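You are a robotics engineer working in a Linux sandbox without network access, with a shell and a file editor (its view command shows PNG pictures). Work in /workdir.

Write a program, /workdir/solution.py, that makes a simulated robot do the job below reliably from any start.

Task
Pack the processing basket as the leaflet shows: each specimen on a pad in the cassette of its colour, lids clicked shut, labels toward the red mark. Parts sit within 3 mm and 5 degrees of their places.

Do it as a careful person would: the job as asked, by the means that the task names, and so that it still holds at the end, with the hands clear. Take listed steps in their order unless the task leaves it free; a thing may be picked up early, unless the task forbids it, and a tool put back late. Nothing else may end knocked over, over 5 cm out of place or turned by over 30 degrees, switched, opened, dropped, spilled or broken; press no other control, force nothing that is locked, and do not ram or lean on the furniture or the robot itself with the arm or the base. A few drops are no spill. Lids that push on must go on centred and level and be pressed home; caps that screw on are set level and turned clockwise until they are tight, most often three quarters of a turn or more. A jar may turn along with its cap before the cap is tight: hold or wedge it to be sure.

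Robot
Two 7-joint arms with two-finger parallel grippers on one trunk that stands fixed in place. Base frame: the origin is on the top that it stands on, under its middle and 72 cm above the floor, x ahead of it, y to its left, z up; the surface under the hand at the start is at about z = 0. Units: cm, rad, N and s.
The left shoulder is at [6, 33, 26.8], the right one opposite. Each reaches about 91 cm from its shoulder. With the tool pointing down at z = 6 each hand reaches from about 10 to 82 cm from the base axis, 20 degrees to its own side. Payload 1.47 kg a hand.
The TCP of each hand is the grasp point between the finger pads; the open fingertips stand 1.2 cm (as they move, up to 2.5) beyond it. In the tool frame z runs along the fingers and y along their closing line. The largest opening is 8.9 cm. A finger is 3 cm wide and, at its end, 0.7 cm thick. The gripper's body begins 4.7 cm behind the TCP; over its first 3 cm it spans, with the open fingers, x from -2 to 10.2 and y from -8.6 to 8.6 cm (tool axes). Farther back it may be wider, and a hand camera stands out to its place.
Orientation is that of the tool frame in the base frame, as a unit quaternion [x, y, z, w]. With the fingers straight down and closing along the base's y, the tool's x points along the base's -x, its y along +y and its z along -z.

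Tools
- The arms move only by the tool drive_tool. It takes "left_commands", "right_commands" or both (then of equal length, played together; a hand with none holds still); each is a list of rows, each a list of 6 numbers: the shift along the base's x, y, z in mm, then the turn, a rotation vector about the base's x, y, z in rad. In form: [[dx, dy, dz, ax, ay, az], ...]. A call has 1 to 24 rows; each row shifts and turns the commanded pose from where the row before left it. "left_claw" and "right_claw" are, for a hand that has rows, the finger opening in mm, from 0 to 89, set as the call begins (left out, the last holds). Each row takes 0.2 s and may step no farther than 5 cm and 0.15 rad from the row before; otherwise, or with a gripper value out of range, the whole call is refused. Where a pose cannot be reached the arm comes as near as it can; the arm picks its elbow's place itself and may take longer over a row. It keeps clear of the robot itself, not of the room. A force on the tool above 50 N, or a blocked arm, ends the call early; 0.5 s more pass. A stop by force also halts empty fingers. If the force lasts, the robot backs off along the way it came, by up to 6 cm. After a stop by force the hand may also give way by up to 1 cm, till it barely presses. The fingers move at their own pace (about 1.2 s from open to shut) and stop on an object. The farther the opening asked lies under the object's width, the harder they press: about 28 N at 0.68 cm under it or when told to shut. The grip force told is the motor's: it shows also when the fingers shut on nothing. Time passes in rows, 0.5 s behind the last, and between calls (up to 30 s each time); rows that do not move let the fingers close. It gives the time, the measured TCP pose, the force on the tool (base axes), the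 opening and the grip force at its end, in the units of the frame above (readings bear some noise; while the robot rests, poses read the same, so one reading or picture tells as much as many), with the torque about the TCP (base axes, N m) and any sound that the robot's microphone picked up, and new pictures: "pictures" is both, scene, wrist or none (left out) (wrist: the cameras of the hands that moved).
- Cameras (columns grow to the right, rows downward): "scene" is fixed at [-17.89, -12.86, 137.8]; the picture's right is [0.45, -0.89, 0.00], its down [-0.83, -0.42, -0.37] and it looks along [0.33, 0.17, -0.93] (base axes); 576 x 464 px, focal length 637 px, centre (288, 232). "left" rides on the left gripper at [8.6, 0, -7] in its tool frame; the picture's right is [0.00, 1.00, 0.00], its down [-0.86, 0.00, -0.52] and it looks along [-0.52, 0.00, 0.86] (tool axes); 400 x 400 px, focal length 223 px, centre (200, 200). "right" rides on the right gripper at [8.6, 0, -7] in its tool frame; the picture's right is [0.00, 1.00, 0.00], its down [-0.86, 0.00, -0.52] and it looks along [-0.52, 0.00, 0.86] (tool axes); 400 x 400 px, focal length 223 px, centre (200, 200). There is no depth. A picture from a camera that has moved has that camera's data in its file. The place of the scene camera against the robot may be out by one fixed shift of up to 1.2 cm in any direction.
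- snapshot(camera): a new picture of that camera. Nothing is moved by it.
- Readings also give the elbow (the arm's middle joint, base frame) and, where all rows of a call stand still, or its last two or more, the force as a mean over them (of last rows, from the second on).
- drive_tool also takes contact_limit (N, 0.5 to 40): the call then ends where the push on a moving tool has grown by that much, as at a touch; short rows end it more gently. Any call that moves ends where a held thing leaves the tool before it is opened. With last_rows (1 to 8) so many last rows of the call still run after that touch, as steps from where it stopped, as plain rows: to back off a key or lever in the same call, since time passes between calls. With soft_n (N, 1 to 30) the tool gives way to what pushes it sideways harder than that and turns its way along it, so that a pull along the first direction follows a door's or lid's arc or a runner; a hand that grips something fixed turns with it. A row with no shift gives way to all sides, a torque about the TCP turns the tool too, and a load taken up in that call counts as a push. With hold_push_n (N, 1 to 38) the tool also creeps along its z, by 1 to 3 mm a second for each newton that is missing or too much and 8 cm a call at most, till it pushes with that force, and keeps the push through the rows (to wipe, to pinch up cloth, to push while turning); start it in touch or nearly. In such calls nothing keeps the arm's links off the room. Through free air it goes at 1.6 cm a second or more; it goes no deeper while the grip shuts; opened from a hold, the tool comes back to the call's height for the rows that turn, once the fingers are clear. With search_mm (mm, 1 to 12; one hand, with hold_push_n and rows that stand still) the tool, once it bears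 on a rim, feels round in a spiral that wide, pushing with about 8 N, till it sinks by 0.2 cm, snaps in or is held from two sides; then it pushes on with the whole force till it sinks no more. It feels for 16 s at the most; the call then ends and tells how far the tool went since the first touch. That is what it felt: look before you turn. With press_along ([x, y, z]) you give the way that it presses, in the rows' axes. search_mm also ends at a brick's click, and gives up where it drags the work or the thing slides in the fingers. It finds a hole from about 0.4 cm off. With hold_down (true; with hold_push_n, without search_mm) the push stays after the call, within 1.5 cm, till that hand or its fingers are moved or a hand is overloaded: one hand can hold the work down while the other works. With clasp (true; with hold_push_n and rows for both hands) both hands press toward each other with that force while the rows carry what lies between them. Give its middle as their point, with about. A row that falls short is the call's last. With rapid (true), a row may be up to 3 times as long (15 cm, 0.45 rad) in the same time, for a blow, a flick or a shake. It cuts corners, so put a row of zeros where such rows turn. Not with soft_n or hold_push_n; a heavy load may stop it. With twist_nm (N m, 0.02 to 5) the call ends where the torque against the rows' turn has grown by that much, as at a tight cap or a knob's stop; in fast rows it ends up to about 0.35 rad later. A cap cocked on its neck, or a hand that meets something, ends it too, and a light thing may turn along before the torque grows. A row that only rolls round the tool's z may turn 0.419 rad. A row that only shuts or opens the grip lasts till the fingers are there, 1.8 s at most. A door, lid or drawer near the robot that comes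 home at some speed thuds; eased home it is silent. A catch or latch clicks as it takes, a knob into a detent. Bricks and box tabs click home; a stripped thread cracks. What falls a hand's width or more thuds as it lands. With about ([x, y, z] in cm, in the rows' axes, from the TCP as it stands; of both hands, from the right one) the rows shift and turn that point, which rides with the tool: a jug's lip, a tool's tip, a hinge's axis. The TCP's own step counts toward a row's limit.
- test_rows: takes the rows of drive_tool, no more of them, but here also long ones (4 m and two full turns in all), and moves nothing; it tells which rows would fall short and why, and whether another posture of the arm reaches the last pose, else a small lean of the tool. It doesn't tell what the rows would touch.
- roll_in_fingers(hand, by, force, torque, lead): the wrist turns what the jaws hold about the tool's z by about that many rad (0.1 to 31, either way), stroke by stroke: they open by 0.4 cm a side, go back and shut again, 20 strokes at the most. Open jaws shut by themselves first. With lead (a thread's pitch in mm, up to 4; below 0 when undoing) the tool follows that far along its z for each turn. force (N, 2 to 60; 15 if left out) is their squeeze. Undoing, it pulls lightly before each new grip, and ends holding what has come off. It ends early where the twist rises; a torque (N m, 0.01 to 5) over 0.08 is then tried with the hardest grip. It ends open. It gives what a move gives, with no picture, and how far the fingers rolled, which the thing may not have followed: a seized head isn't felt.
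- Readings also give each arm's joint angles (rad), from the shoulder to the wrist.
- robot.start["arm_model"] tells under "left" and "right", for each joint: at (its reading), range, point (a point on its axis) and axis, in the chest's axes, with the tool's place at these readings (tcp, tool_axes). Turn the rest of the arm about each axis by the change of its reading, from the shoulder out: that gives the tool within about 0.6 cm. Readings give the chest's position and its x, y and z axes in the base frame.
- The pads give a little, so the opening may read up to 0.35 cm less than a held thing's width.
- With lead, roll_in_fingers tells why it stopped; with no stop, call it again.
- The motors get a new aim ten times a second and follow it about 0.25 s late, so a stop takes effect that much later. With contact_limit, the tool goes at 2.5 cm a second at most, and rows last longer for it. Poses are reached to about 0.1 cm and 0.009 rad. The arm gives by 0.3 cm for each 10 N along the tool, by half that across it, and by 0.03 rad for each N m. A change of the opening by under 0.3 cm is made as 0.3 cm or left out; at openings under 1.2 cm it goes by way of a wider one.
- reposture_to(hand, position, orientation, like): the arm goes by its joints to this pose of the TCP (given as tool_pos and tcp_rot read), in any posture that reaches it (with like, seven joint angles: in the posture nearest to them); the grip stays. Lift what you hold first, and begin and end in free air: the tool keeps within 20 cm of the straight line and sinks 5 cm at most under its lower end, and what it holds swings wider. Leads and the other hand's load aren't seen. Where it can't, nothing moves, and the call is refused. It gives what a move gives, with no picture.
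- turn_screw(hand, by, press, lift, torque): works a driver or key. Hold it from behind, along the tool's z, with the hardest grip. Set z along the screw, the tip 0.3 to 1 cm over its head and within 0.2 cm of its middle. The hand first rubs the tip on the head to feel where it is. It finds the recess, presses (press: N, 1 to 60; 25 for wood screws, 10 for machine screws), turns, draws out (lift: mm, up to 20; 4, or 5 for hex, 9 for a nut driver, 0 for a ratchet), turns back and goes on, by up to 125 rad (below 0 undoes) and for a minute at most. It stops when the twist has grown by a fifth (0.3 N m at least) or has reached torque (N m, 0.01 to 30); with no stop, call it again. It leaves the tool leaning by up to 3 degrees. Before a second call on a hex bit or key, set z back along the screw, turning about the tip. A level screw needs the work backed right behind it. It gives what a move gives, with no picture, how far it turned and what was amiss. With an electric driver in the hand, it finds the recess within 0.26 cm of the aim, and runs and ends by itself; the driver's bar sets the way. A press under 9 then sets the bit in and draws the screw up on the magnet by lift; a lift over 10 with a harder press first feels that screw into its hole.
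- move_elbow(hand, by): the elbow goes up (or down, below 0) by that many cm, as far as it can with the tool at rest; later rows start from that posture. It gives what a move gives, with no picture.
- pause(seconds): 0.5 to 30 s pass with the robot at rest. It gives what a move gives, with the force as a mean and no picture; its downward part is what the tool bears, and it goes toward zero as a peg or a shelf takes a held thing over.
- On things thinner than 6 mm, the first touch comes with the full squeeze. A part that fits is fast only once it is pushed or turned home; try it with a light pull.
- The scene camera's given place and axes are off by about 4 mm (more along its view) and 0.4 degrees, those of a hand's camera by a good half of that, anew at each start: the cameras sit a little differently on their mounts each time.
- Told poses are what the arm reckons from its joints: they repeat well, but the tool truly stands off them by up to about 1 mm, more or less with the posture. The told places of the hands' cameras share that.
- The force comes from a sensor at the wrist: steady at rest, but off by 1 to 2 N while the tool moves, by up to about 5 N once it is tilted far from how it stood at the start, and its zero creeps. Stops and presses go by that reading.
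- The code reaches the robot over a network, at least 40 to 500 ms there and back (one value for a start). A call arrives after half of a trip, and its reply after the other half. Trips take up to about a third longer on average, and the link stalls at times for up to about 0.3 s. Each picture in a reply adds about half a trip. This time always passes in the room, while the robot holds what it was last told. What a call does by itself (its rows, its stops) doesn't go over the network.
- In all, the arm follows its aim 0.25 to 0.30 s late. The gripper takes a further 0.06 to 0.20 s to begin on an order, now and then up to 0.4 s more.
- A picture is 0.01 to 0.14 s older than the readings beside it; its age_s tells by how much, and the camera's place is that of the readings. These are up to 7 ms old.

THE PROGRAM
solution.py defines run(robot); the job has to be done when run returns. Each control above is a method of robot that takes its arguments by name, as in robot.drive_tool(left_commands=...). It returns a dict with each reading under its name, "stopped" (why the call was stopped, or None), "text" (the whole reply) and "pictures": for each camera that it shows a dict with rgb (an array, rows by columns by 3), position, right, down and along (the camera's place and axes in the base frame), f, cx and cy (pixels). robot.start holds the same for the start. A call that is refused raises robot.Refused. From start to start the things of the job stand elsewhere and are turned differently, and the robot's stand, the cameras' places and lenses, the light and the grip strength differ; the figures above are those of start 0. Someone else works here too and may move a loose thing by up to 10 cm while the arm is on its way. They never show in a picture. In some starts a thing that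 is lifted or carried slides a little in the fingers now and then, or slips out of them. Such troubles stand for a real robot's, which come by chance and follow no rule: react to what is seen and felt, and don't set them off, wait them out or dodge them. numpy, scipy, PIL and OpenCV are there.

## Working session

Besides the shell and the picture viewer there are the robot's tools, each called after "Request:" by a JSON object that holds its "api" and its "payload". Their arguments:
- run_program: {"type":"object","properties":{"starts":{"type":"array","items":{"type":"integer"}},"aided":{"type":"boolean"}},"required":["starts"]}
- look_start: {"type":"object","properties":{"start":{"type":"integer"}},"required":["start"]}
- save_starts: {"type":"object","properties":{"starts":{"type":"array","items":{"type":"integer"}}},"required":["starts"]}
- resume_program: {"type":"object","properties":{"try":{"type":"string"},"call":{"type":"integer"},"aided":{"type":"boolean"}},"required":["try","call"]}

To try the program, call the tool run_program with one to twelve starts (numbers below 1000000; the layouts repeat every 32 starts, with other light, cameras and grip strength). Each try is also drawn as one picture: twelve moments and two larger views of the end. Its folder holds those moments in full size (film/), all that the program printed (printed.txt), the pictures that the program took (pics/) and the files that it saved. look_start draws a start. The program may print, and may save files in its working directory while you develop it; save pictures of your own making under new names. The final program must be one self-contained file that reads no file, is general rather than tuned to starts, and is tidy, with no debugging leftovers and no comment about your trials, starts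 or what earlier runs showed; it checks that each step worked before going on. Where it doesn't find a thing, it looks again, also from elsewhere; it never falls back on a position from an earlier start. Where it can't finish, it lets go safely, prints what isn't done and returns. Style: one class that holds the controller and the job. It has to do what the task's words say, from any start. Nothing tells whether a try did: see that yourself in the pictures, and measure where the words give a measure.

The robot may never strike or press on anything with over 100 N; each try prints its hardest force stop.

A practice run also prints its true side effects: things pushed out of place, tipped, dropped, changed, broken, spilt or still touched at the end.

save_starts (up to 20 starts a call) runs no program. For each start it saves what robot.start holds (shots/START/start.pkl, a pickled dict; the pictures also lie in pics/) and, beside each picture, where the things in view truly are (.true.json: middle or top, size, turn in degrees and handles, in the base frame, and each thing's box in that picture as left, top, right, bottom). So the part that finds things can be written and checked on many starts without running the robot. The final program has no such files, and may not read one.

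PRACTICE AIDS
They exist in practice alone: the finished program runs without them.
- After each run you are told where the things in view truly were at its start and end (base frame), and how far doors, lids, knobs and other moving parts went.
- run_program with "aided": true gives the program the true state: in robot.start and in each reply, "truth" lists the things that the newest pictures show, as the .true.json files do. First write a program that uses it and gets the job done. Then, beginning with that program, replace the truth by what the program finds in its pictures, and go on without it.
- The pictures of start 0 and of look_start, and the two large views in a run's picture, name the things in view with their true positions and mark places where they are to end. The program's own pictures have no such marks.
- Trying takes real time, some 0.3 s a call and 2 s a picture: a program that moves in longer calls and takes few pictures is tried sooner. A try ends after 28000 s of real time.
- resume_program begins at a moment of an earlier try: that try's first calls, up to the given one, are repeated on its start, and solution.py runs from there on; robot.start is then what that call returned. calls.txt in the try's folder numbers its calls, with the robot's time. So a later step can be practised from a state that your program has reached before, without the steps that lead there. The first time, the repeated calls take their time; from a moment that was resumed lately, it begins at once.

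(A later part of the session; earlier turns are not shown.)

```bash
cd /workdir; python3 -c "
import json,pickle
for i in range(32):
    d=pickle.load(open(f'shots/{i}/start.pkl','rb'))
    T={}
    for c in ('scene','left','right'):
        for t in json.load(open(f'shots/{i}/pics/000_{c}.true.json'))['things']:
            T[(t['name'],tuple(t['centre']))]=t
    print(i,d['left_tool_pos'],d['right_tool_pos'],d['left_tcp_rot'],d['chest position'],d['pictures']['left']['f'],d['pictures']['right']['f'])
    for n in ['processing basket','upper tier','basket cover','large cassette','biopsy pad','cassette lid']:
        l=[t for t in T.values() if t['name']==n]
        print('    ',n[:8],[(t['centre'][0],t['centre'][1],int(t['yaw'])) for t in l], {tuple(t['size']+t['foot_top_z']) for t in l} if i<3 else '')
    print({k[0] for k in T}-set(['processing basket','upper tier','basket cover','large cassette','biopsy pad','cassette lid','inked specimen']))
" | grep -v 'set()' | cut -c1-200
```

```text
0 [38.34, 25.91, 30.69] [37.91, -9.83, 32.02] [0.001, 1.0, 0.0, 0.0] [-0.01, -0.03, 26.8] 222.9 222.9
     processi [(27.5, 13.2, -102)] {(19.8, 9.7, 7.7, 0.0, 7.7)}
     upper ti [(43.1, 37.8, -91)] {(18.8, 8.3, 2.6, 0.4, 3.0)}
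     basket c [(32.8, 37.9, -91)] {(18.8, 8.3, 2.8, 0.4, 3.2)}
     large ca [(32.9, 52.4, -91), (22.3, 33.1, -91), (24.4, 53.0, -168), (22.5, 42.6, -91)] {(5.2, 7.5, 1.7, 0.4, 2.1)}
     biopsy p [(20.7, -3.9, -91), (20.5, -11.9, -91), (20.4, -19.9, -91), (20.3, -27.9, -91)] {(4.4, 5.4, 0.4, 1.1, 1.5)}
     cassette [(36.8, -4.1, -91)] {(5.2, 6.2, 0.6, 1.1, 1.7)}
1 [48.91, 9.4, 33.04] [48.8, -43.7, 26.63] [-0.001, 1.0, 0.0, 0.0] [-0.0, 0.01, 26.8] 222.9 222.9
     processi [(23.9, 2.1, -30)] {(19.8, 9.7, 7.7, 0.0, 7.7)}
     upper ti [(43.6, 28.7, -84)] {(18.8, 8.3, 2.6, 0.4, 3.0)}
     basket c [(33.4, 27.6, -84)] {(18.8, 8.3, 2.8, 0.4, 3.2)}
     large ca [(31.6, 42.0, -84), (23.6, 21.5, -84), (21.5, 40.3, -84), (22.5, 30.9, -84)] {(5.2, 7.5, 1.7, 0.4, 2.1)}
     biopsy p [(26.7, -15.4, -84), (27.6, -23.4, -84), (28.5, -31.3, -84), (29.4, -39.3, -84)] {(4.4, 5.4, 0.4, 1.1, 1.5)}
     cassette [(42.7, -13.6, -84)] {(5.2, 6.2, 0.6, 1.1, 1.7)}
2 [36.89, 13.03, 31.83] [35.69, -16.01, 35.35] [0.0, 1.0, -0.001, 0.001] [-0.02, 0.02, 26.81] 222.9 222.9
     processi [(24.7, 7.0, -20)] {(19.8, 9.7, 7.7, 0.0, 7.7)}
     upper ti [(40.1, 32.6, -86)] {(18.8, 8.3, 2.6, 0.4, 3.0)}
     basket c [(29.9, 31.9, -86)] {(18.8, 8.3, 2.8, 0.4, 3.2)}
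     large ca [(28.7, 46.3, -86), (19.8, 26.2, -86), (18.5, 45.1, -86), (19.2, 35.6, -86)] {(5.2, 7.5, 1.7, 0.4, 2.1)}
     biopsy p [(21.7, -11.1, -85), (22.4, -19.0, -85), (23.2, -27.0, -85), (24.0, -34.9, -85)] {(4.4, 5.4, 0.4, 1.1, 1.5)}
     cassette [(37.7, -9.5, -85)] {(5.2, 6.2, 0.6, 1.1, 1.7)}
3 [40.81, 21.84, 31.31] [48.89, -9.21, 33.46] [0.0, 1.0, 0.001, 0.0] [-0.01, 0.01, 26.81] 222.9 222.9
     processi [(24.8, 14.9, -141)] 
     upper ti [(38.2, 41.2, -82)] 
     basket c [(28.0, 39.7, -82)] 
     large ca [(25.9, 54.0, -82), (18.5, 33.3, -82), (15.7, 52.1, -82), (17.1, 42.7, -82)] 
     biopsy p [(24.1, -2.7, -84), (24.9, -10.6, -84), (25.7, -18.6, -84), (26.5, -26.6, -84)] 
     cassette [(40.1, -1.1, -84)] 
4 [38.99, -3.46, 29.91] [35.79, -45.75, 26.55] [0.0, 1.0, 0.0, 0.0] [-0.01, 0.01, 26.8] 222.9 222.9
     processi [(19.1, -3.0, 71)] 
     upper ti [(44.7, 24.1, -92)] 
     basket c [(34.5, 24.3, -92)] 
     large ca [(34.7, 38.8, -92), (23.9, 19.6, -92), (24.4, 38.6, -92), (24.9, 32.0, -91)] 
     biopsy p [(21.4, -20.5, -92), (21.1, -28.5, -92), (20.8, -36.5, -92), (20.5, -44.5, -92)] 
     cassette [(37.5, -21.1, -92)] 
5 [36.59, 13.96, 34.11] [45.63, -18.89, 28.91] [0.0, 1.0, 0.0, 0.0] [0.01, 0.0, 26.79] 222.9 222.9
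     processi [(28.6, 10.7, -106)] 
     upper ti [(40.5, 35.1, -88)] 
     basket c [(30.2, 34.6, -88)] 
     large ca [(29.5, 49.1, -88), (20.0, 29.2, -88), (19.3, 48.2, -88), (19.7, 38.7, -88)] 
     biopsy p [(22.4, -7.5, -86), (22.9, -15.5, -86), (23.4, -23.5, -86), (23.9, -31.5, -86)] 
     cassette [(38.4, -6.5, -86)] 
6 [48.99, 1.37, 28.04] [40.99, -43.47, 29.77] [0.0, 1.0, 0.0, 0.0] [0.0, 0.03, 26.81] 222.9 222.9
     processi [(32.3, -2.3, -156)] 
     upper ti [(47.2, 20.1, -96)] 
     basket c [(37.0, 21.1, -96)] 
     large ca [(41.7, 35.5, 164), (25.0, 16.4, 83), (28.1, 36.1, -96), (27.1, 26.7, -96)] 
     biopsy p [(21.3, -19.5, -96), (20.5, -27.4, -96), (19.7, -35.4, -96), (18.9, -43.4, -96)] 
     cassette [(37.3, -21.1, -96)] 
7 [38.6, 6.66, 28.02] [35.42, -16.88, 33.78] [-0.003, 1.0, -0.002, -0.001] [-0.01, 0.0, 26.8] 222.9 222.9
     processi [(23.6, 6.6, -105)] 
     upper ti [(42.7, 33.2, -90)] 
     basket c [(32.4, 33.2, -90)] 
     large ca [(32.2, 47.7, -90), (22.0, 28.2, -90), (21.9, 47.2, -90), (21.9, 37.7, -90)] 
     biopsy p [(20.9, -11.1, -90), (21.0, -19.1, -90), (21.0, -27.1, -90), (21.0, -35.1, -90)] 
     cassette [(37.0, -11.0, -90)] 
8 [38.77, 5.44, 33.65] [47.74, -45.36, 29.61] [0.0, 1.0, 0.0, 0.0] [-0.02, -0.02, 26.81] 222.9 222.9
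     processi [(32.6, 2.0, 142)] 
     upper ti [(44.6, 24.9, -91)] 
     basket c [(34.3, 25.0, -91)] 
     large ca [(34.4, 39.5, -91), (23.8, 20.1, -91), (24.0, 39.1, -91), (24.9, 28.6, -180)] 
     biopsy p [(23.2, -17.0, -91), (23.0, -25.0, -91), (22.9, -33.0, -91), (22.8, -41.0, -91)] 
     cassette [(39.3, -17.3, -91)] 
9 [45.81, -6.52, 22.47] [6.83, -73.03, 34.04] [0.0, 1.0, 0.0, 0.0] [0.01, -0.01, 26.8] 222.9 222.9
     processi [(18.8, -5.0, 75)] 
     upper ti [(47.2, 12.7, -101)] 
     basket c [(37.1, 14.6, -101)] 
     large ca [(45.9, 28.2, -1), (25.9, 11.6, -101), (29.4, 30.3, -101), (27.7, 20.9, -101)] 
     biopsy p [(19.0, -24.9, -102), (17.3, -32.7, -102), (15.7, -40.5, -102), (14.0, -48.4, -102)] 
     cassette [(34.7, -28.2, -102)] 
10 [46.21, 2.5, 30.37] [35.84, -29.21, 34.02] [0.0, 1.0, 0.0, 0.0] [0.01, 0.01, 26.8] 222.9 222.9
     processi [(29.3, 0.5, 133)] 
     upper ti [(43.6, 23.3, -91)] 
     basket c [(33.3, 23.5, -91)] 
     large ca [(33.4, 38.0, -91), (22.9, 18.7, -91), (23.1, 37.7, -91), (23.0, 28.2, -91)] 
     biopsy p [(21.2, -18.1, -90), (21.2, -26.1, -90), (21.2, -34.1, -90), (21.1, -42.1, -90)] 
     cassette [(37.3, -18.1, -90)] 
11 [37.75, 10.65, 33.77] [47.76, -29.36, 24.61] [0.0, 1.0, 0.0, 0.0] [0.0, 0.02, 26.8] 222.9 222.9
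     processi [(21.8, 6.6, 76)] 
     upper ti [(45.6, 30.5, -92)] 
     basket c [(35.3, 30.9, -92)] 
     large ca [(35.8, 45.4, -92), (25.1, 24.7, -96), (25.5, 45.3, -92), (25.1, 35.8, -92)] 
     biopsy p [(21.7, -10.9, -92), (21.4, -18.9, -92)] 
     cassette [(37.8, -11.4, -92), (37.5, -19.4, -92), (37.2, -27.4, -92), (36.9, -35.4, -92)] 
12 [45.66, -7.69, 28.16] [35.79, -53.16, 34.15] [-0.001, 1.0, 0.0, 0.0] [-0.0, 0.0, 26.81] 222.9 222.9
     processi [(23.8, -5.5, 8)] 
     upper ti [(45.3, 16.9, -91)] 
     basket c [(35.0, 17.1, -91)] 
     large ca [(40.4, 33.5, 89), (24.5, 12.3, -91), (30.3, 33.6, 86), (24.7, 21.8, -91)] 
     biopsy p [(23.7, -26.9, -91), (23.5, -34.8, -91), (23.3, -42.8, -91), (23.1, -50.8, -91)] 
     cassette [(39.8, -27.2, -91)] 
13 [38.46, 7.36, 31.5] [38.93, -25.03, 29.95] [0.001, 1.0, 0.0, 0.0] [-0.01, -0.01, 26.79] 222.9 222.9
     processi [(28.5, 6.8, 177)] 
     upper ti [(41.4, 30.0, -79)] 
     basket c [(31.2, 28.1, -79)] 
     large ca [(28.4, 42.3, -79), (21.6, 22.6, -96), (18.4, 39.9, -79), (20.2, 30.5, -79)] 
     biopsy p [(25.6, -14.3, -83), (26.7, -22.2, -83), (27.7, -30.2, -83), (28.7, -38.1, -83)] 
     cassette [(41.6, -12.2, -83)] 
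14 [38.5, 7.21, 29.26] [39.75, -23.69, 33.03] [0.0, 1.0, 0.0, 0.0] [-0.01, 0.01, 26.81] 222.9 222.9
     processi [(33.7, 3.0, 24)] 
     upper ti [(50.2, 26.8, -98)] 
     basket c [(40.0, 28.2, -98)] 
     large ca [(41.8, 42.6, -98), (29.0, 24.7, -98), (31.6, 43.5, -98), (30.3, 34.1, -98)] 
     biopsy p [(24.3, -11.9, -100), (22.9, -19.8, -100), (21.4, -27.6, -100), (20.0, -35.5, -100)] 
     cassette [(40.2, -14.8, -100)] 
15 [41.78, 19.87, 31.48] [44.29, -25.92, 27.93] [0.0, 1.0, 0.0, 0.0] [0.0, -0.02, 26.8] 222.9 222.9
     processi [(26.6, 10.2, -137)] 
     upper ti [(44.4, 34.1, -91)] 
     basket c [(34.1, 34.4, -91)] 
     large ca [(34.4, 48.9, -91), (23.6, 29.7, -91), (24.1, 48.7, -91), (23.8, 39.2, -91)] 
     biopsy p [(22.9, -8.7, -95), (22.2, -16.7, -95), (21.6, -24.7, -95), (20.9, -32.7, -95)] 
     cassette [(38.9, -10.1, -95)] 
16 [38.14, 8.74, 33.06] [48.38, -37.18, 26.41] [0.0, 1.0, 0.0, 0.0] [0.0, 0.0, 26.8] 222.9 222.9
     processi [(28.0, 2.1, 154)] 
     upper ti [(42.0, 27.9, -84)] 
     basket c [(31.7, 26.8, -84)] 
     large ca [(30.1, 41.2, -84), (21.9, 20.7, -84), (19.9, 39.6, -84), (20.9, 30.2, -84)] 
     biopsy p [(23.2, -14.9, -84), (24.0, -22.8, -84), (24.7, -30.8, -84), (25.5, -38.8, -84)] 
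     cassette [(39.2, -13.3, -84)] 
17 [46.04, 4.6, 25.66] [49.19, -40.07, 26.86] [0.001, 1.0, 0.0, 0.0] [0.0, -0.0, 26.8] 222.9 222.9
     processi [(24.7, 3.5, -171)] 
     upper ti [(41.6, 27.0, -91)] 
     basket c [(31.3, 27.2, -91)] 
     large ca [(36.5, 41.9, 92), (20.9, 22.3, -91), (21.1, 41.3, -91), (21.0, 31.8, -91)] 
     biopsy p [(19.4, -14.7, -91), (19.3, -22.7, -91), (19.2, -30.7, -91), (19.1, -38.7, -91)] 
     cassette [(35.5, -14.9, -91)] 
18 [38.6, 6.59, 32.26] [43.13, -31.49, 24.62] [-0.001, 1.0, 0.0, -0.001] [-0.0, -0.01, 26.81] 222.9 222.9
     processi [(22.1, 1.2, 171)] 
     upper ti [(41.8, 29.8, -87)] 
     basket c [(31.5, 29.2, -87)] 
     large ca [(30.6, 43.7, -87), (21.4, 23.6, -87), (20.3, 42.6, -87), (20.9, 33.1, -87)] 
     biopsy p [(22.7, -14.9, -87), (23.0, -22.9, -87), (23.4, -30.8, -87), (23.8, -38.8, -87)] 
     cassette [(38.8, -14.1, -87)] 
19 [52.8, 0.65, 29.51] [39.96, -50.08, 30.53] [0.0, 1.0, 0.001, -0.001] [0.01, -0.01, 26.81] 222.9 222.9
     processi [(28.9, -5.7, 20)] 
     upper ti [(46.1, 19.1, -92)] 
     basket c [(35.8, 19.6, -92)] 
     large ca [(36.4, 34.1, -92), (25.2, 15.0, -92), (26.0, 34.0, -92), (25.6, 24.5, -92)] 
     biopsy p [(22.6, -21.6, -91), (22.5, -29.6, -91), (22.4, -37.6, -91), (22.3, -45.6, -91)] 
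     cassette [(38.7, -21.8, -91)] 
20 [45.34, 9.2, 27.32] [43.38, -29.34, 30.64] [0.0, 1.0, 0.0, 0.0] [0.0, -0.01, 26.81] 222.9 222.9
     processi [(31.5, 5.2, -143)] 
     upper ti [(46.0, 30.2, -90)] 
     basket c [(35.7, 30.2, -90)] 
     large ca [(35.7, 44.7, -90), (25.3, 25.3, -90), (25.4, 44.3, -90), (26.3, 33.6, 1)] 
     biopsy p [(24.4, -15.8, -90), (24.4, -23.8, -90), (24.3, -31.8, -90), (24.3, -39.8, -90)] 
     cassette [(40.5, -15.9, -90)] 
21 [38.66, -6.22, 28.51] [6.89, -73.01, 30.51] [0.0, 1.0, -0.001, 0.0] [0.01, 0.0, 26.79] 222.9 222.9
     processi [(32.1, -8.1, -23)] 
     upper ti [(48.8, 16.0, -99)] 
     basket c [(38.1, 13.3, -97)] 
     large ca [(39.8, 27.7, -97), (27.2, 9.6, -97), (29.5, 28.5, -97), (28.3, 19.0, -97)] 
     biopsy p [(20.2, -36.6, -97), (19.2, -44.5, -97), (18.2, -52.4, -97)] 
     cassette [(37.1, -30.6, -97), (36.1, -38.5, -97)] 
22 [46.06, -4.74, 22.47] [6.82, -73.06, 26.29] [0.0, 1.0, 0.0, 0.0] [0.01, -0.03, 26.79] 222.9 222.9
     processi [(18.9, -8.9, -129)] 
     upper ti [(46.1, 11.2, -97)] 
     basket c [(35.9, 12.4, -97)] 
     large ca [(37.6, 26.9, -97), (25.0, 8.8, -97), (27.3, 27.6, -97), (26.1, 18.2, -97)] 
     biopsy p [(19.2, -27.0, -101), (17.7, -34.8, -101), (16.2, -42.7, -101), (14.7, -50.5, -101)] 
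     cassette [(35.0, -30.0, -101)] 
23 [44.7, 11.99, 28.25] [37.05, -27.76, 34.02] [0.0, 1.0, 0.0, 0.0] [-0.01, 0.02, 26.8] 222.9 222.9
     processi [(31.0, 5.0, 87)] 
     upper ti [(48.7, 27.7, -97)] 
     basket c [(38.5, 28.9, -97)] 
     large ca [(45.8, 43.1, -4), (27.5, 25.2, -97), (29.8, 44.0, -97), (28.7, 34.6, -97)] 
     biopsy p [(21.6, -11.6, -94), (21.0, -19.6, -94), (20.4, -27.6, -94), (19.8, -35.5, -94)] 
     cassette [(37.6, -12.8, -94)] 
24 [46.28, 0.69, 35.15] [41.65, -44.17, 29.23] [0.0, 1.0, 0.0, 0.0] [0.0, -0.01, 26.81] 222.9 222.9
     processi [(24.2, -2.7, 14)] 
     upper ti [(47.8, 20.4, -96)] 
     basket c [(37.6, 21.5, -96)] 
     large ca [(45.1, 37.1, -94), (26.7, 17.7, -96), (28.7, 36.6, -96), (27.7, 27.1, -96)] 
     biopsy p [(21.2, -18.4, -97), (20.2, -26.3, -97), (19.1, -34.3, -97)] 
     cassette [(37.1, -20.5, -97), (36.1, -28.4, -97)] 
25 [46.49, 44.45, 25.2] [50.44, -0.34, 31.81] [0.0, 1.0, 0.0, -0.001] [-0.01, 0.01, 26.8] 222.9 222.9
     processi [(50.2, 21.3, -113)] 
     upper ti [(77.4, 3.6, -167)] 
     basket c [(75.1, 13.7, -167)] 
     large ca [(89.1, 17.1, -167), (67.8, 22.6, -167), (86.3, 27.0, -167), (77.0, 24.8, -167)] 
     biopsy p [(33.3, 14.1, -169), (25.4, 12.7, -169), (17.5, 11.2, -169), (9.7, 9.7, -169)] 
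     cassette [(36.2, -1.7, -169)] 
26 [38.73, 6.11, 29.92] [45.76, -37.23, 27.8] [0.0, 1.0, 0.0, 0.0] [0.0, 0.01, 26.8] 222.9 222.9
     processi [(32.3, 5.3, -175)] 
     upper ti [(43.1, 28.2, -83)] 
     basket c [(32.9, 27.0, -83)] 
     large ca [(23.2, 20.7, -83), (22.0, 30.1, -83)] 
     biopsy p [(26.9, -15.2, -81), (28.1, -23.1, -81), (29.4, -31.0, -81), (30.6, -38.9, -81)] 
     cassette [(42.8, -12.7, -81), (44.0, -20.6, -81), (45.3, -28.5, -81)] 
27 [37.88, 9.87, 29.69] [42.01, -32.93, 25.18] [0.0, 1.0, 0.0, 0.0] [0.0, -0.01, 26.79] 222.9 222.9
     processi [(31.8, 6.2, -162)] 
     upper ti [(42.7, 28.4, -87)] 
     basket c [(32.5, 27.8, -87)] 
     large ca [(31.5, 42.3, -87), (22.4, 22.2, -87), (21.3, 41.2, -87), (23.0, 33.1, -164)] 
     biopsy p [(23.3, -14.3, -87), (23.8, -22.2, -87), (24.2, -30.2, -87), (24.7, -38.2, -87)] 
     cassette [(39.4, -13.3, -87)] 
28 [38.97, 4.0, 30.87] [46.63, -44.39, 32.93] [0.0, 1.0, 0.0, 0.0] [0.0, 0.01, 26.78] 222.9 222.9
     processi [(24.5, -0.8, -91)] 
     upper ti [(43.8, 26.0, -90)] 
     basket c [(33.5, 25.9, -90)] 
     large ca [(33.3, 40.4, -90), (23.1, 20.9, -90), (23.0, 39.9, -90), (23.0, 30.4, -90)] 
     biopsy p [(21.7, -16.9, -91), (21.6, -24.9, -91), (21.4, -32.9, -91), (21.3, -40.9, -91)] 
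     cassette [(37.8, -17.2, -91)] 
29 [39.05, 3.2, 27.46] [41.41, -33.8, 29.6] [0.0, 1.0, 0.0, 0.0] [0.01, -0.0, 26.79] 222.9 222.9
     processi [(23.7, 2.2, 113)] 
     upper ti [(44.7, 26.8, -87)] 
     basket c [(34.4, 26.2, -87)] 
     large ca [(33.4, 40.7, -87), (24.3, 20.6, -87), (23.2, 39.5, -87), (23.8, 28.7, 128)] 
     biopsy p [(25.8, -15.3, -86), (26.3, -23.3, -86), (26.9, -31.3, -86), (27.4, -39.3, -86)] 
     cassette [(41.9, -14.3, -86)] 
30 [36.74, 13.55, 35.07] [42.1, -19.27, 26.37] [0.0, 1.0, 0.0, 0.001] [0.0, -0.0, 26.81] 222.9 222.9
     processi [(25.4, 7.3, -115)] 
     upper ti [(44.8, 30.6, -92)] 
     basket c [(34.5, 31.0, -92)] 
     large ca [(34.9, 45.5, -92), (23.9, 26.4, -92), (24.6, 45.3, -92), (24.3, 35.8, -92)] 
     biopsy p [(23.2, -10.3, -91), (23.0, -18.3, -91), (22.8, -26.3, -91), (22.7, -34.3, -91)] 
     cassette [(39.3, -10.6, -91)] 
31 [45.82, -6.71, 22.47] [38.38, -51.29, 31.4] [0.0, 1.0, 0.0, 0.0] [-0.0, 0.01, 26.81] 222.9 222.9
     processi [(31.0, -4.5, 122)] 
     upper ti [(47.7, 19.7, -98)] 
     basket c [(37.5, 21.1, -98)] 
     large ca [(39.4, 35.5, -98), (26.5, 17.5, -98), (29.1, 36.4, -98), (27.8, 27.0, -98)] 
     biopsy p [(21.8, -20.8, -97), (20.9, -28.8, -97), (20.0, -36.7, -97)] 
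     cassette [(37.8, -22.7, -97), (36.9, -30.6, -97)] 
```

```bash
cd /workdir; python3 -c "
from PIL import Image
im=Image.new('RGB',(576*4,464*4))
for i in range(16):
    im.paste(Image.open(f'shots/{i+16}/pics/000_scene.png'),(576*(i%4),464*(i//4)))
im.save('pics/all.png')
import pickle
d=pickle.load(open('shots/25/start.pkl','rb'));print(d['text']);print(d['arm_model'])
"
```

```text
t: 0.0
left_tool_pos: [46.49, 44.45, 25.2]
left_tcp_rot: [0.0, 1.0, 0.0, -0.001]
left_force: [0.0, 0.0, 0.0]
left_moment: [0.0, 0.0, 0.0]
left_width: 8.88
left_finger_force: 0.0
left_joint angles: [-1.381, -0.346, 0.991, 2.15, 0.307, 1.203, 2.611]
left_elbow: [9.0, 25.1, 55.4]
right_tool_pos: [50.44, -0.34, 31.81]
right_tcp_rot: [0.0, 1.0, 0.0, 0.001]
right_force: [0.0, 0.0, 0.0]
right_moment: [0.0, 0.0, 0.0]
right_width: 8.88
right_finger_force: 0.1
right_joint angles: [0.401, 0.265, 0.279, 1.459, -0.073, 1.426, -2.459]
right_elbow: [16.99, -26.8, 53.83]
chest position: [-0.01, 0.01, 26.8]
chest axes: [[1.0, 0.0, 0.0], [0.0, 1.0, 0.0], [0.0, 0.0, 1.0]]
{'left': {'at': [-1.38021, -0.3447, 0.99152, 2.15059, 0.3077, 1.20253, 2.61014], 'range': [[-3.05433, 3.05433], [-2.02458, 2.05949], [-3.05433, 3.05433], [-0.05236, 3.15905], [-3.05433, 3.05433], [-1.65806, 3.10669], [-3.05433, 3.05433]], 'point': [[6.0, 33.0, 0.0], [6.0, 33.0, 0.0], [4.12, 23.28, 27.58], [8.95, 25.1, 28.55], [39.98, 40.6, 23.08], [39.98, 40.6, 23.08], [46.52, 44.45, 13.38]], 'axis': [[0.0, 0.0, -1.0], [-0.9819, 0.1894, 0.0], [0.064, 0.3318, -0.9412], [-0.3884, 0.877, 0.2828], [-0.8042, -0.4724, 0.3608], [-0.5064, 0.8623, 0.0003], [0.0009, 0.0002, 1.0]], 'slides': [False, False, False, False, False, False, False], 'tcp': [46.51, 44.45, -1.6], 'tool_axes': [[-1.0, 0.0003, 0.0009], [0.0003, 1.0, -0.0002], [-0.0009, -0.0002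, -1.0]]}, 'right': {'at': [0.40143, 0.26494, 0.27925, 1.45962, -0.074, 1.42681, -2.45917], 'range': [[-3.05433, 3.05433], [-2.02458, 2.05949], [-3.05433, 3.05433], [-0.05236, 3.15905], [-3.05433, 3.05433], [-1.65806, 3.10669], [-3.05433, 3.05433]], 'point': [[6.0, -33.0, 0.0], [6.0, -33.0, 0.0], [13.06, -30.0, 28.28], [16.98, -26.77, 26.96], [44.51, -5.14, 29.71], [44.51, -5.14, 29.71], [50.42, -0.36, 20.01]], 'axis': [[0.0, 0.0, 1.0], [-0.3907, 0.9205, 0.0], [0.2411, 0.1023, 0.9651], [-0.6205, 0.7809, 0.0722], [0.7684, 0.6238, -0.1431], [-0.6304, 0.7763, -0.0009], [0.0009, -0.0004, -1.0]], 'slides': [False, False, False, False, False, False, False], 'tcp': [50.44, -0.36, 5.03], 'tool_axes': [[-1.0, 0.0004, -0.0009], [0.0004, 1.0, -0.0004], [0.0009, -0.0004, -1.0]]}}
```

View /workdir/pics/all.png

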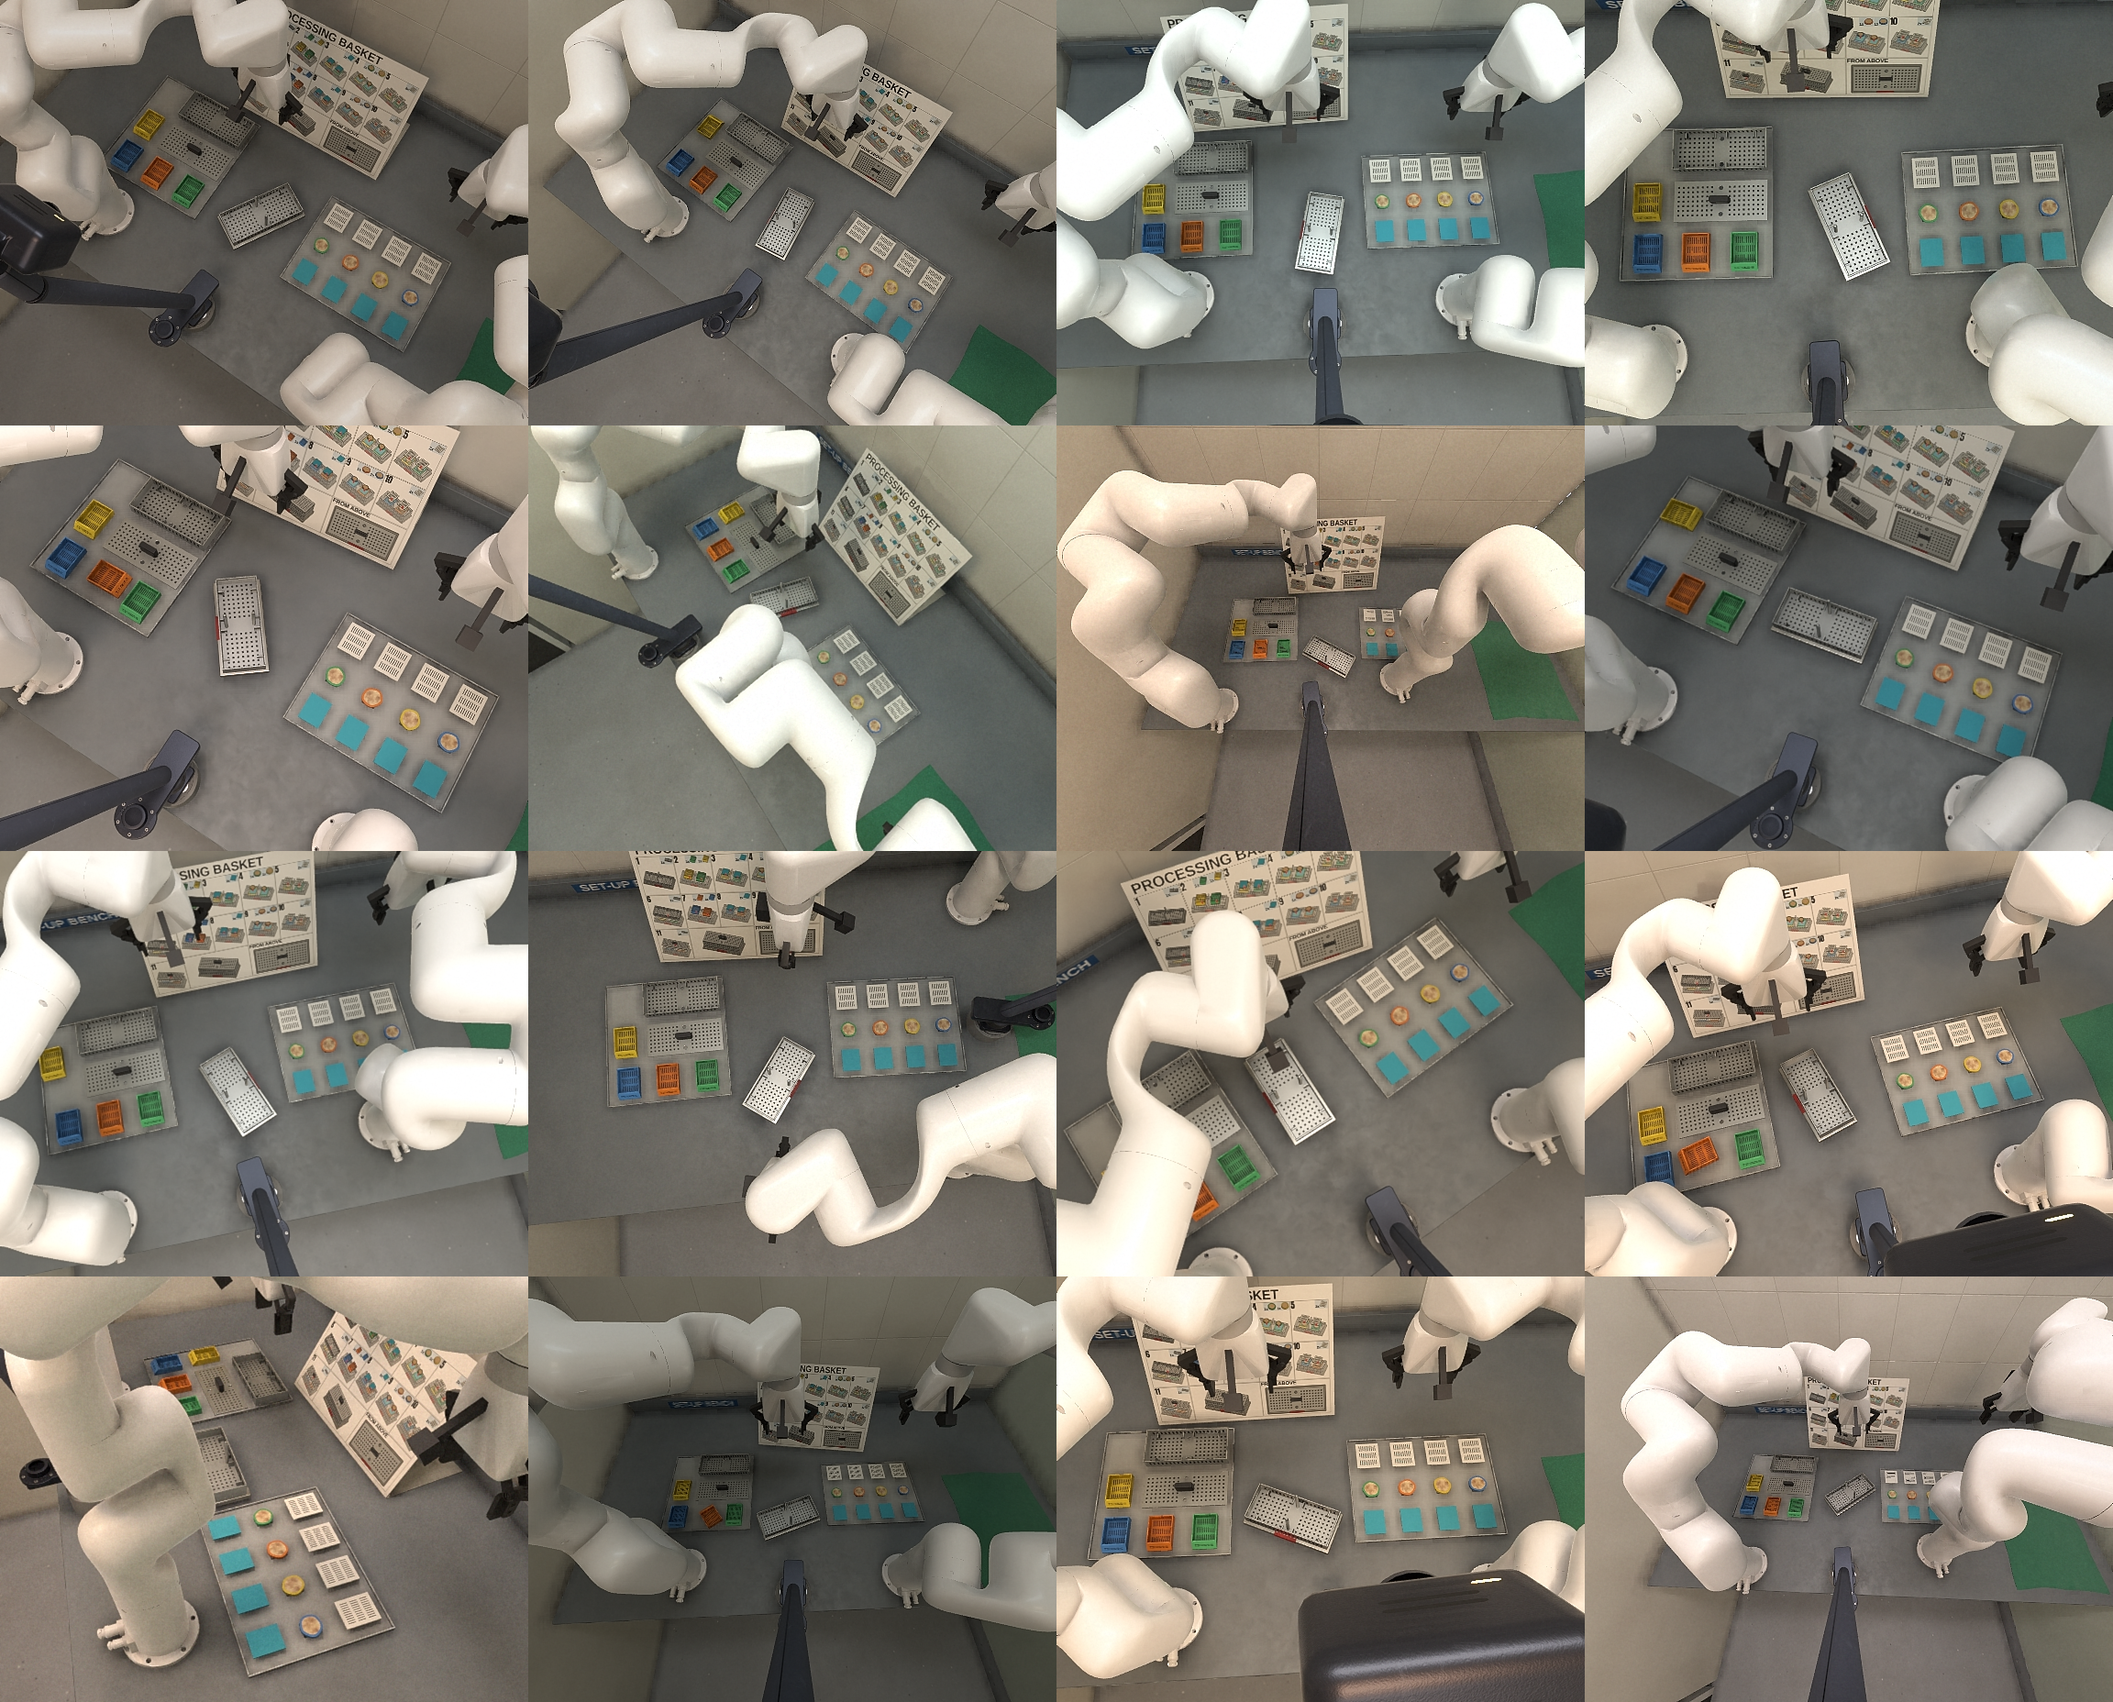

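```bash
mkdir -p /workdir/dev; cd /workdir/dev; cat > xlib.py <<'EOF'
import numpy as np, cv2, pickle, time
from scipy.spatial.transform import Rotation as Rot
from PIL import Image
DOWN = np.diag([-1.,1,-1])
def rz(a): return Rot.from_rotvec([0,0,a]).as_matrix()
def ry(a): return Rot.from_rotvec([0,a,0]).as_matrix()
def rx(a): return Rot.from_rotvec([a,0,0]).as_matrix()
CAM_P=np.array([8.6,0,-7.]); CAM_A=np.array([-0.517,0,0.856])
class X:
    def __init__(s,robot):
        s.r=robot; s.last=robot.start; s.log=[]
    def pose(s,h):
        return np.array(s.last[h+'_tool_pos']), Rot.from_quat(s.last[h+'_tcp_rot']).as_matrix()
    def show(s,h,tag=''):
        l=s.last
        print(tag,'t',l['t'],h,l[h+'_tool_pos'],l[h+'_tcp_rot'],'F',l[h+'_force'],'M',l[h+'_moment'],'w',l[h+'_width'],l[h+'_finger_force'],'q',l[h+'_joint angles'],'stop',l['stopped'])
    def move(s,h,p=None,R=None,step=4.5,astep=0.14,extra=0,**kw):
        p0,R0=s.pose(h)
        p=p0 if p is None else np.array(p,float)
        R=R0 if R is None else R
        rv=Rot.from_matrix(R@R0.T).as_rotvec()
        n=max(1,int(np.ceil(max(np.linalg.norm(p-p0)/step,np.linalg.norm(rv)/astep))))
        rows=[list((p-p0)*10/n)+list(rv/n)]*n+[[0]*6]*extra
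        rows=[[float(v) for v in r] for r in rows]
        if 'claw' in kw: kw[h+'_claw']=kw.pop('claw')
        while rows:
            s.last=s.r.drive_tool(**{h+'_commands':rows[:24]},**kw)
            rows=rows[24:]
            if s.last['stopped']: break
        s.show(h,'move')
        return s.last
    def rel(s,h,d,**kw):
        return s.move(h,s.pose(h)[0]+np.array(d),**kw)
    def grip(s,h,mm,n=1):
        s.last=s.r.drive_tool(**{h+'_commands':[[0]*6]*n,h+'_claw':mm}); s.show(h,'grip'); return s.last
    def snap(s,h,name):
        r=s.r.snapshot(camera=h)
        p=r['pictures'][h]
        s.log.append(dict(name=name,hand=h,pic=p,truth=r.get('truth'),pos=s.last.get(h+'_tool_pos'),rot=s.last.get(h+'_tcp_rot'),width=s.last.get(h+'_width')))
        Image.fromarray(p['rgb']).save(f'x_{name}.png')
        pickle.dump(s.log,open('log.pkl','wb'))
        return r
    def look(s,h,target,dist,R,name,**kw):
        c=np.array(target)-R@CAM_A*dist
        s.move(h,c-R@CAM_P,R,extra=1,**kw)
        return s.snap(h,name)
EOF
cat > e1.py <<'EOF'
def run(robot):
    x=X(robot)
    x.move('right',[30,-40,32])
    R=ry(-np.radians(19))@DOWN
    up=np.array([0.643,0,0.766]); o=np.array([53.7,0,0.])
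    x.move('left',[40,26,30],R)
    print(x.last['text']); print(x.last.keys())
    for j,v in enumerate([26,19,11]):
        ys=[27,17,7,-3]
        if j%2: ys=ys[::-1]
        for y in ys:
            x.look('left',o+up*v+[0,y,0],15.5,R,f'leaf_{v}_{y}')
    x.move('left',[35,10,28],DOWN)
    Rv=ry(np.radians(20))@DOWN
    x.look('left',[29,13,2],22,Rv,'basket_a')
    x.look('left',[29,13,2],20,DOWN,'basket_b')
    x.look('left',[44,38,2],18,Rv,'tier_a')
    x.look('left',[44,38,2],17,DOWN,'tier_b')
    x.look('left',[34,38,2],17,DOWN,'cover_b')
    x.look('left',[33,52.4,1],15,DOWN,'yellow_b')
    x.look('left',[33,52.4,1],15,Rv,'yellow_a')
    x.look('left',[24,38,1],15,Rv,'green_a')
    x.move('left',[35,45,30],DOWN)
    x.look('right',[37,-8,1],15,DOWN,'lid_b')
    x.look('right',[37,-8,1],15,Rv,'lid_a')
    x.look('right',[28,-8,1],15,DOWN,'spec_b')
    x.look('right',[25,-8,1],15,Rv,'spec_a')
    x.move('right',[30,-20,20],DOWN)
EOF
cat xlib.py e1.py > ../solution.py
```

```text
(no output)
```

Request:
{"api": "run_program", "payload": {"starts": [0], "aided": true}}

```text
start 0: the program ran to its end; ended at 59 s after 53 calls; force stops 0; side effects: none; picture: runs/004_start0/film.png
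truly, at the start (base frame, cm): processing basket middle [27.5, 13.2, 3.9], turned -102.0 degrees; upper tier middle [43.1, 37.8, 1.7], turned -91.0 degrees; large cassette middle [32.9, 52.4, 1.3], turned -91.0 degrees; biopsy pad middle [20.7, -3.9, 1.3], turned -91.0 degrees; inked specimen middle [28.2, -20.0, 1.3], turned -91.0 degrees; large cassette middle [22.3, 33.1, 1.3], turned -91.0 degrees; biopsy pad middle [20.5, -11.9, 1.3], turned -91.0 degrees; inked specimen middle [28.5, -4.0, 1.3], turned -91.0 degrees; large cassette middle [24.4, 53.0, 1.3], turned -168.0 degrees; biopsy pad middle [20.4, -19.9, 1.3], turned -91.0 degrees; inked specimen middle [28.1, -28.0, 1.3], turned -91.0 degrees; large cassette middle [22.5, 42.6, 1.3], turned -91.0 degrees; biopsy pad middle [20.3, -27.9, 1.3], turned -91.0 degrees; inked specimen middle [28.3, -12.0, 1.3], turned -91.0 degrees; basket cover middle [32.8, 37.9, 1.8], turned -91.0 degrees; cassette lid middle [36.8, -4.1, 1.4], turned -91.0 degrees
truly, at the end (base frame, cm): processing basket middle [18.4, 12.7, 3.9], turned -100.0 degrees; upper tier middle [43.1, 37.8, 1.7], turned -91.0 degrees; large cassette middle [32.9, 52.4, 1.3], turned -91.0 degrees; biopsy pad middle [20.7, -3.9, 1.3], turned -91.0 degrees; inked specimen middle [28.2, -20.0, 1.3], turned -91.0 degrees; large cassette middle [22.3, 33.1, 1.3], turned -91.0 degrees; biopsy pad middle [20.5, -11.9, 1.3], turned -91.0 degrees; inked specimen middle [28.5, -4.0, 1.3], turned -91.0 degrees; large cassette middle [24.4, 53.0, 1.3], turned -168.0 degrees; biopsy pad middle [20.4, -19.9, 1.3], turned -91.0 degrees; inked specimen middle [28.1, -28.0, 1.3], turned -91.0 degrees; large cassette middle [22.5, 42.6, 1.3], turned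 -91.0 degrees; biopsy pad middle [20.3, -27.9, 1.3], turned -91.0 degrees; inked specimen middle [28.3, -12.0, 1.3], turned -91.0 degrees; basket cover middle [32.8, 37.9, 1.8], turned -91.0 degrees; cassette lid middle [36.8, -4.1, 1.4], turned -91.0 degrees
.001, -0.176] F [0.3, -0.3, 0.1] M [0.04, 0.02, 0.0] w 8.87 0.0 q [0.719, -0.155, -0.155, 2.449, 0.176, 1.155, -2.672] stop None
move t 32.1 left [27.36, 12.98, 12.16] [-0.001, 1.0, -0.001, 0.002] F [-0.2, -0.1, 0.0] M [0.03, -0.02, 0.0] w 8.87 0.0 q [0.773, -0.457, -0.021, 2.808, -0.016, 0.787, -2.375] stop None
move t 35.8 left [46.14, 38.0, 10.09] [0.001, 0.984, 0.001, -0.177] F [0.2, -0.2, -0.1] M [0.04, 0.02, 0.0] w 8.87 0.1 q [1.824, -0.939, -1.684, 2.039, -0.833, 1.518, -2.597] stop None
move t 37.6 left [43.73, 37.96, 9.59] [0.001, 1.0, 0.0, 0.003] F [0.3, 0.1, 0.0] M [-0.01, 0.06, 0.0] w 8.87 0.0 q [1.401, -0.949, -1.459, 2.457, -1.079, 1.161, -2.492] stop None
move t 39.4 left [33.82, 38.04, 9.52] [0.0, 1.0, 0.003, -0.001] F [0.2, -0.1, -0.1] M [0.02, 0.02, 0.01] w 8.87 0.0 q [0.998, -1.073, -1.225, 2.773, -1.077, 1.229, -2.51] stop None
move t 41.4 left [33.87, 52.36, 6.84] [-0.003, 1.0, -0.003, 0.001] F [0.3, -0.1, -0.1] M [0.02, 0.05, 0.0] w 8.87 0.0 q [0.841, -1.122, -1.463, 2.594, -1.234, 1.244, -2.875] stop None
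move t 43.1 left [35.85, 52.36, 6.28] [0.001, 0.984, 0.003, -0.175] F [-0.1, -0.4, 0.3] M [0.06, -0.04, 0.0] w 8.87 0.1 q [1.295, -0.977, -1.639, 2.281, -1.028, 1.489, -2.852] stop None
move t 45.1 left [26.72, 38.0, 6.16] [0.001, 0.985, -0.002, -0.173] F [0.5, 0.0, 0.1] M [0.02, 0.06, 0.0] w 8.87 0.2 q [1.096, -1.004, -1.367, 2.749, -0.937, 1.403, -2.541] stop None
move t 47.4 left [35.09, 45.05, 30.01] [0.001, 1.0, 0.0, -0.003] F [0.2, -0.1, -0.1] M [0.01, 0.03, 0.0] w 8.87 0.1 q [0.991, -1.098, -0.826, 2.274, -0.723, 1.742, -2.754] stop None
move t 50.5 right [37.83, -8.03, 6.87] [0.001, 1.0, 0.0, 0.0] F [-0.1, -0.1, 0.0] M [0.0, -0.01, 0.0] w 8.87 0.1 q [1.168, 0.082, -0.497, 2.478, 0.07, 0.593, -2.527] stop None
move t 53.0 right [39.75, -8.01, 6.21] [0.001, 0.985, 0.0, -0.173] F [0.1, -0.2, 0.1] M [0.04, 0.0, 0.0] w 8.87 0.1 q [0.981, 0.344, -0.45, 2.126, 0.375, 1.045, -2.852] stop None
move t 54.9 right [28.81, -8.02, 6.79] [-0.004, 1.0, -0.001, -0.001] F [0.3, -0.1, 0.1] M [0.02, 0.04, 0.0] w 8.87 0.0 q [1.176, -0.129, -0.36, 2.707, -0.084, 0.559, -2.258] stop None
move t 56.6 right [27.82, -8.06, 6.21] [0.001, 0.985, 0.002, -0.174] F [0.1, -0.2, 0.0] M [0.05, 0.02, 0.0] w 8.87 0.1 q [1.169, 0.049, -0.443, 2.506, 0.328, 0.881, -2.663] stop None
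move t 58.6 right [30.0, -20.06, 20.04] [0.003, 1.0, 0.001, 0.001] F [0.0, -0.2, 0.1] M [0.02, 0.01, 0.0] w 8.87 0.1 q [0.949, -0.747, -0.405, 2.704, -0.297, 1.159, -2.372] stop None
```

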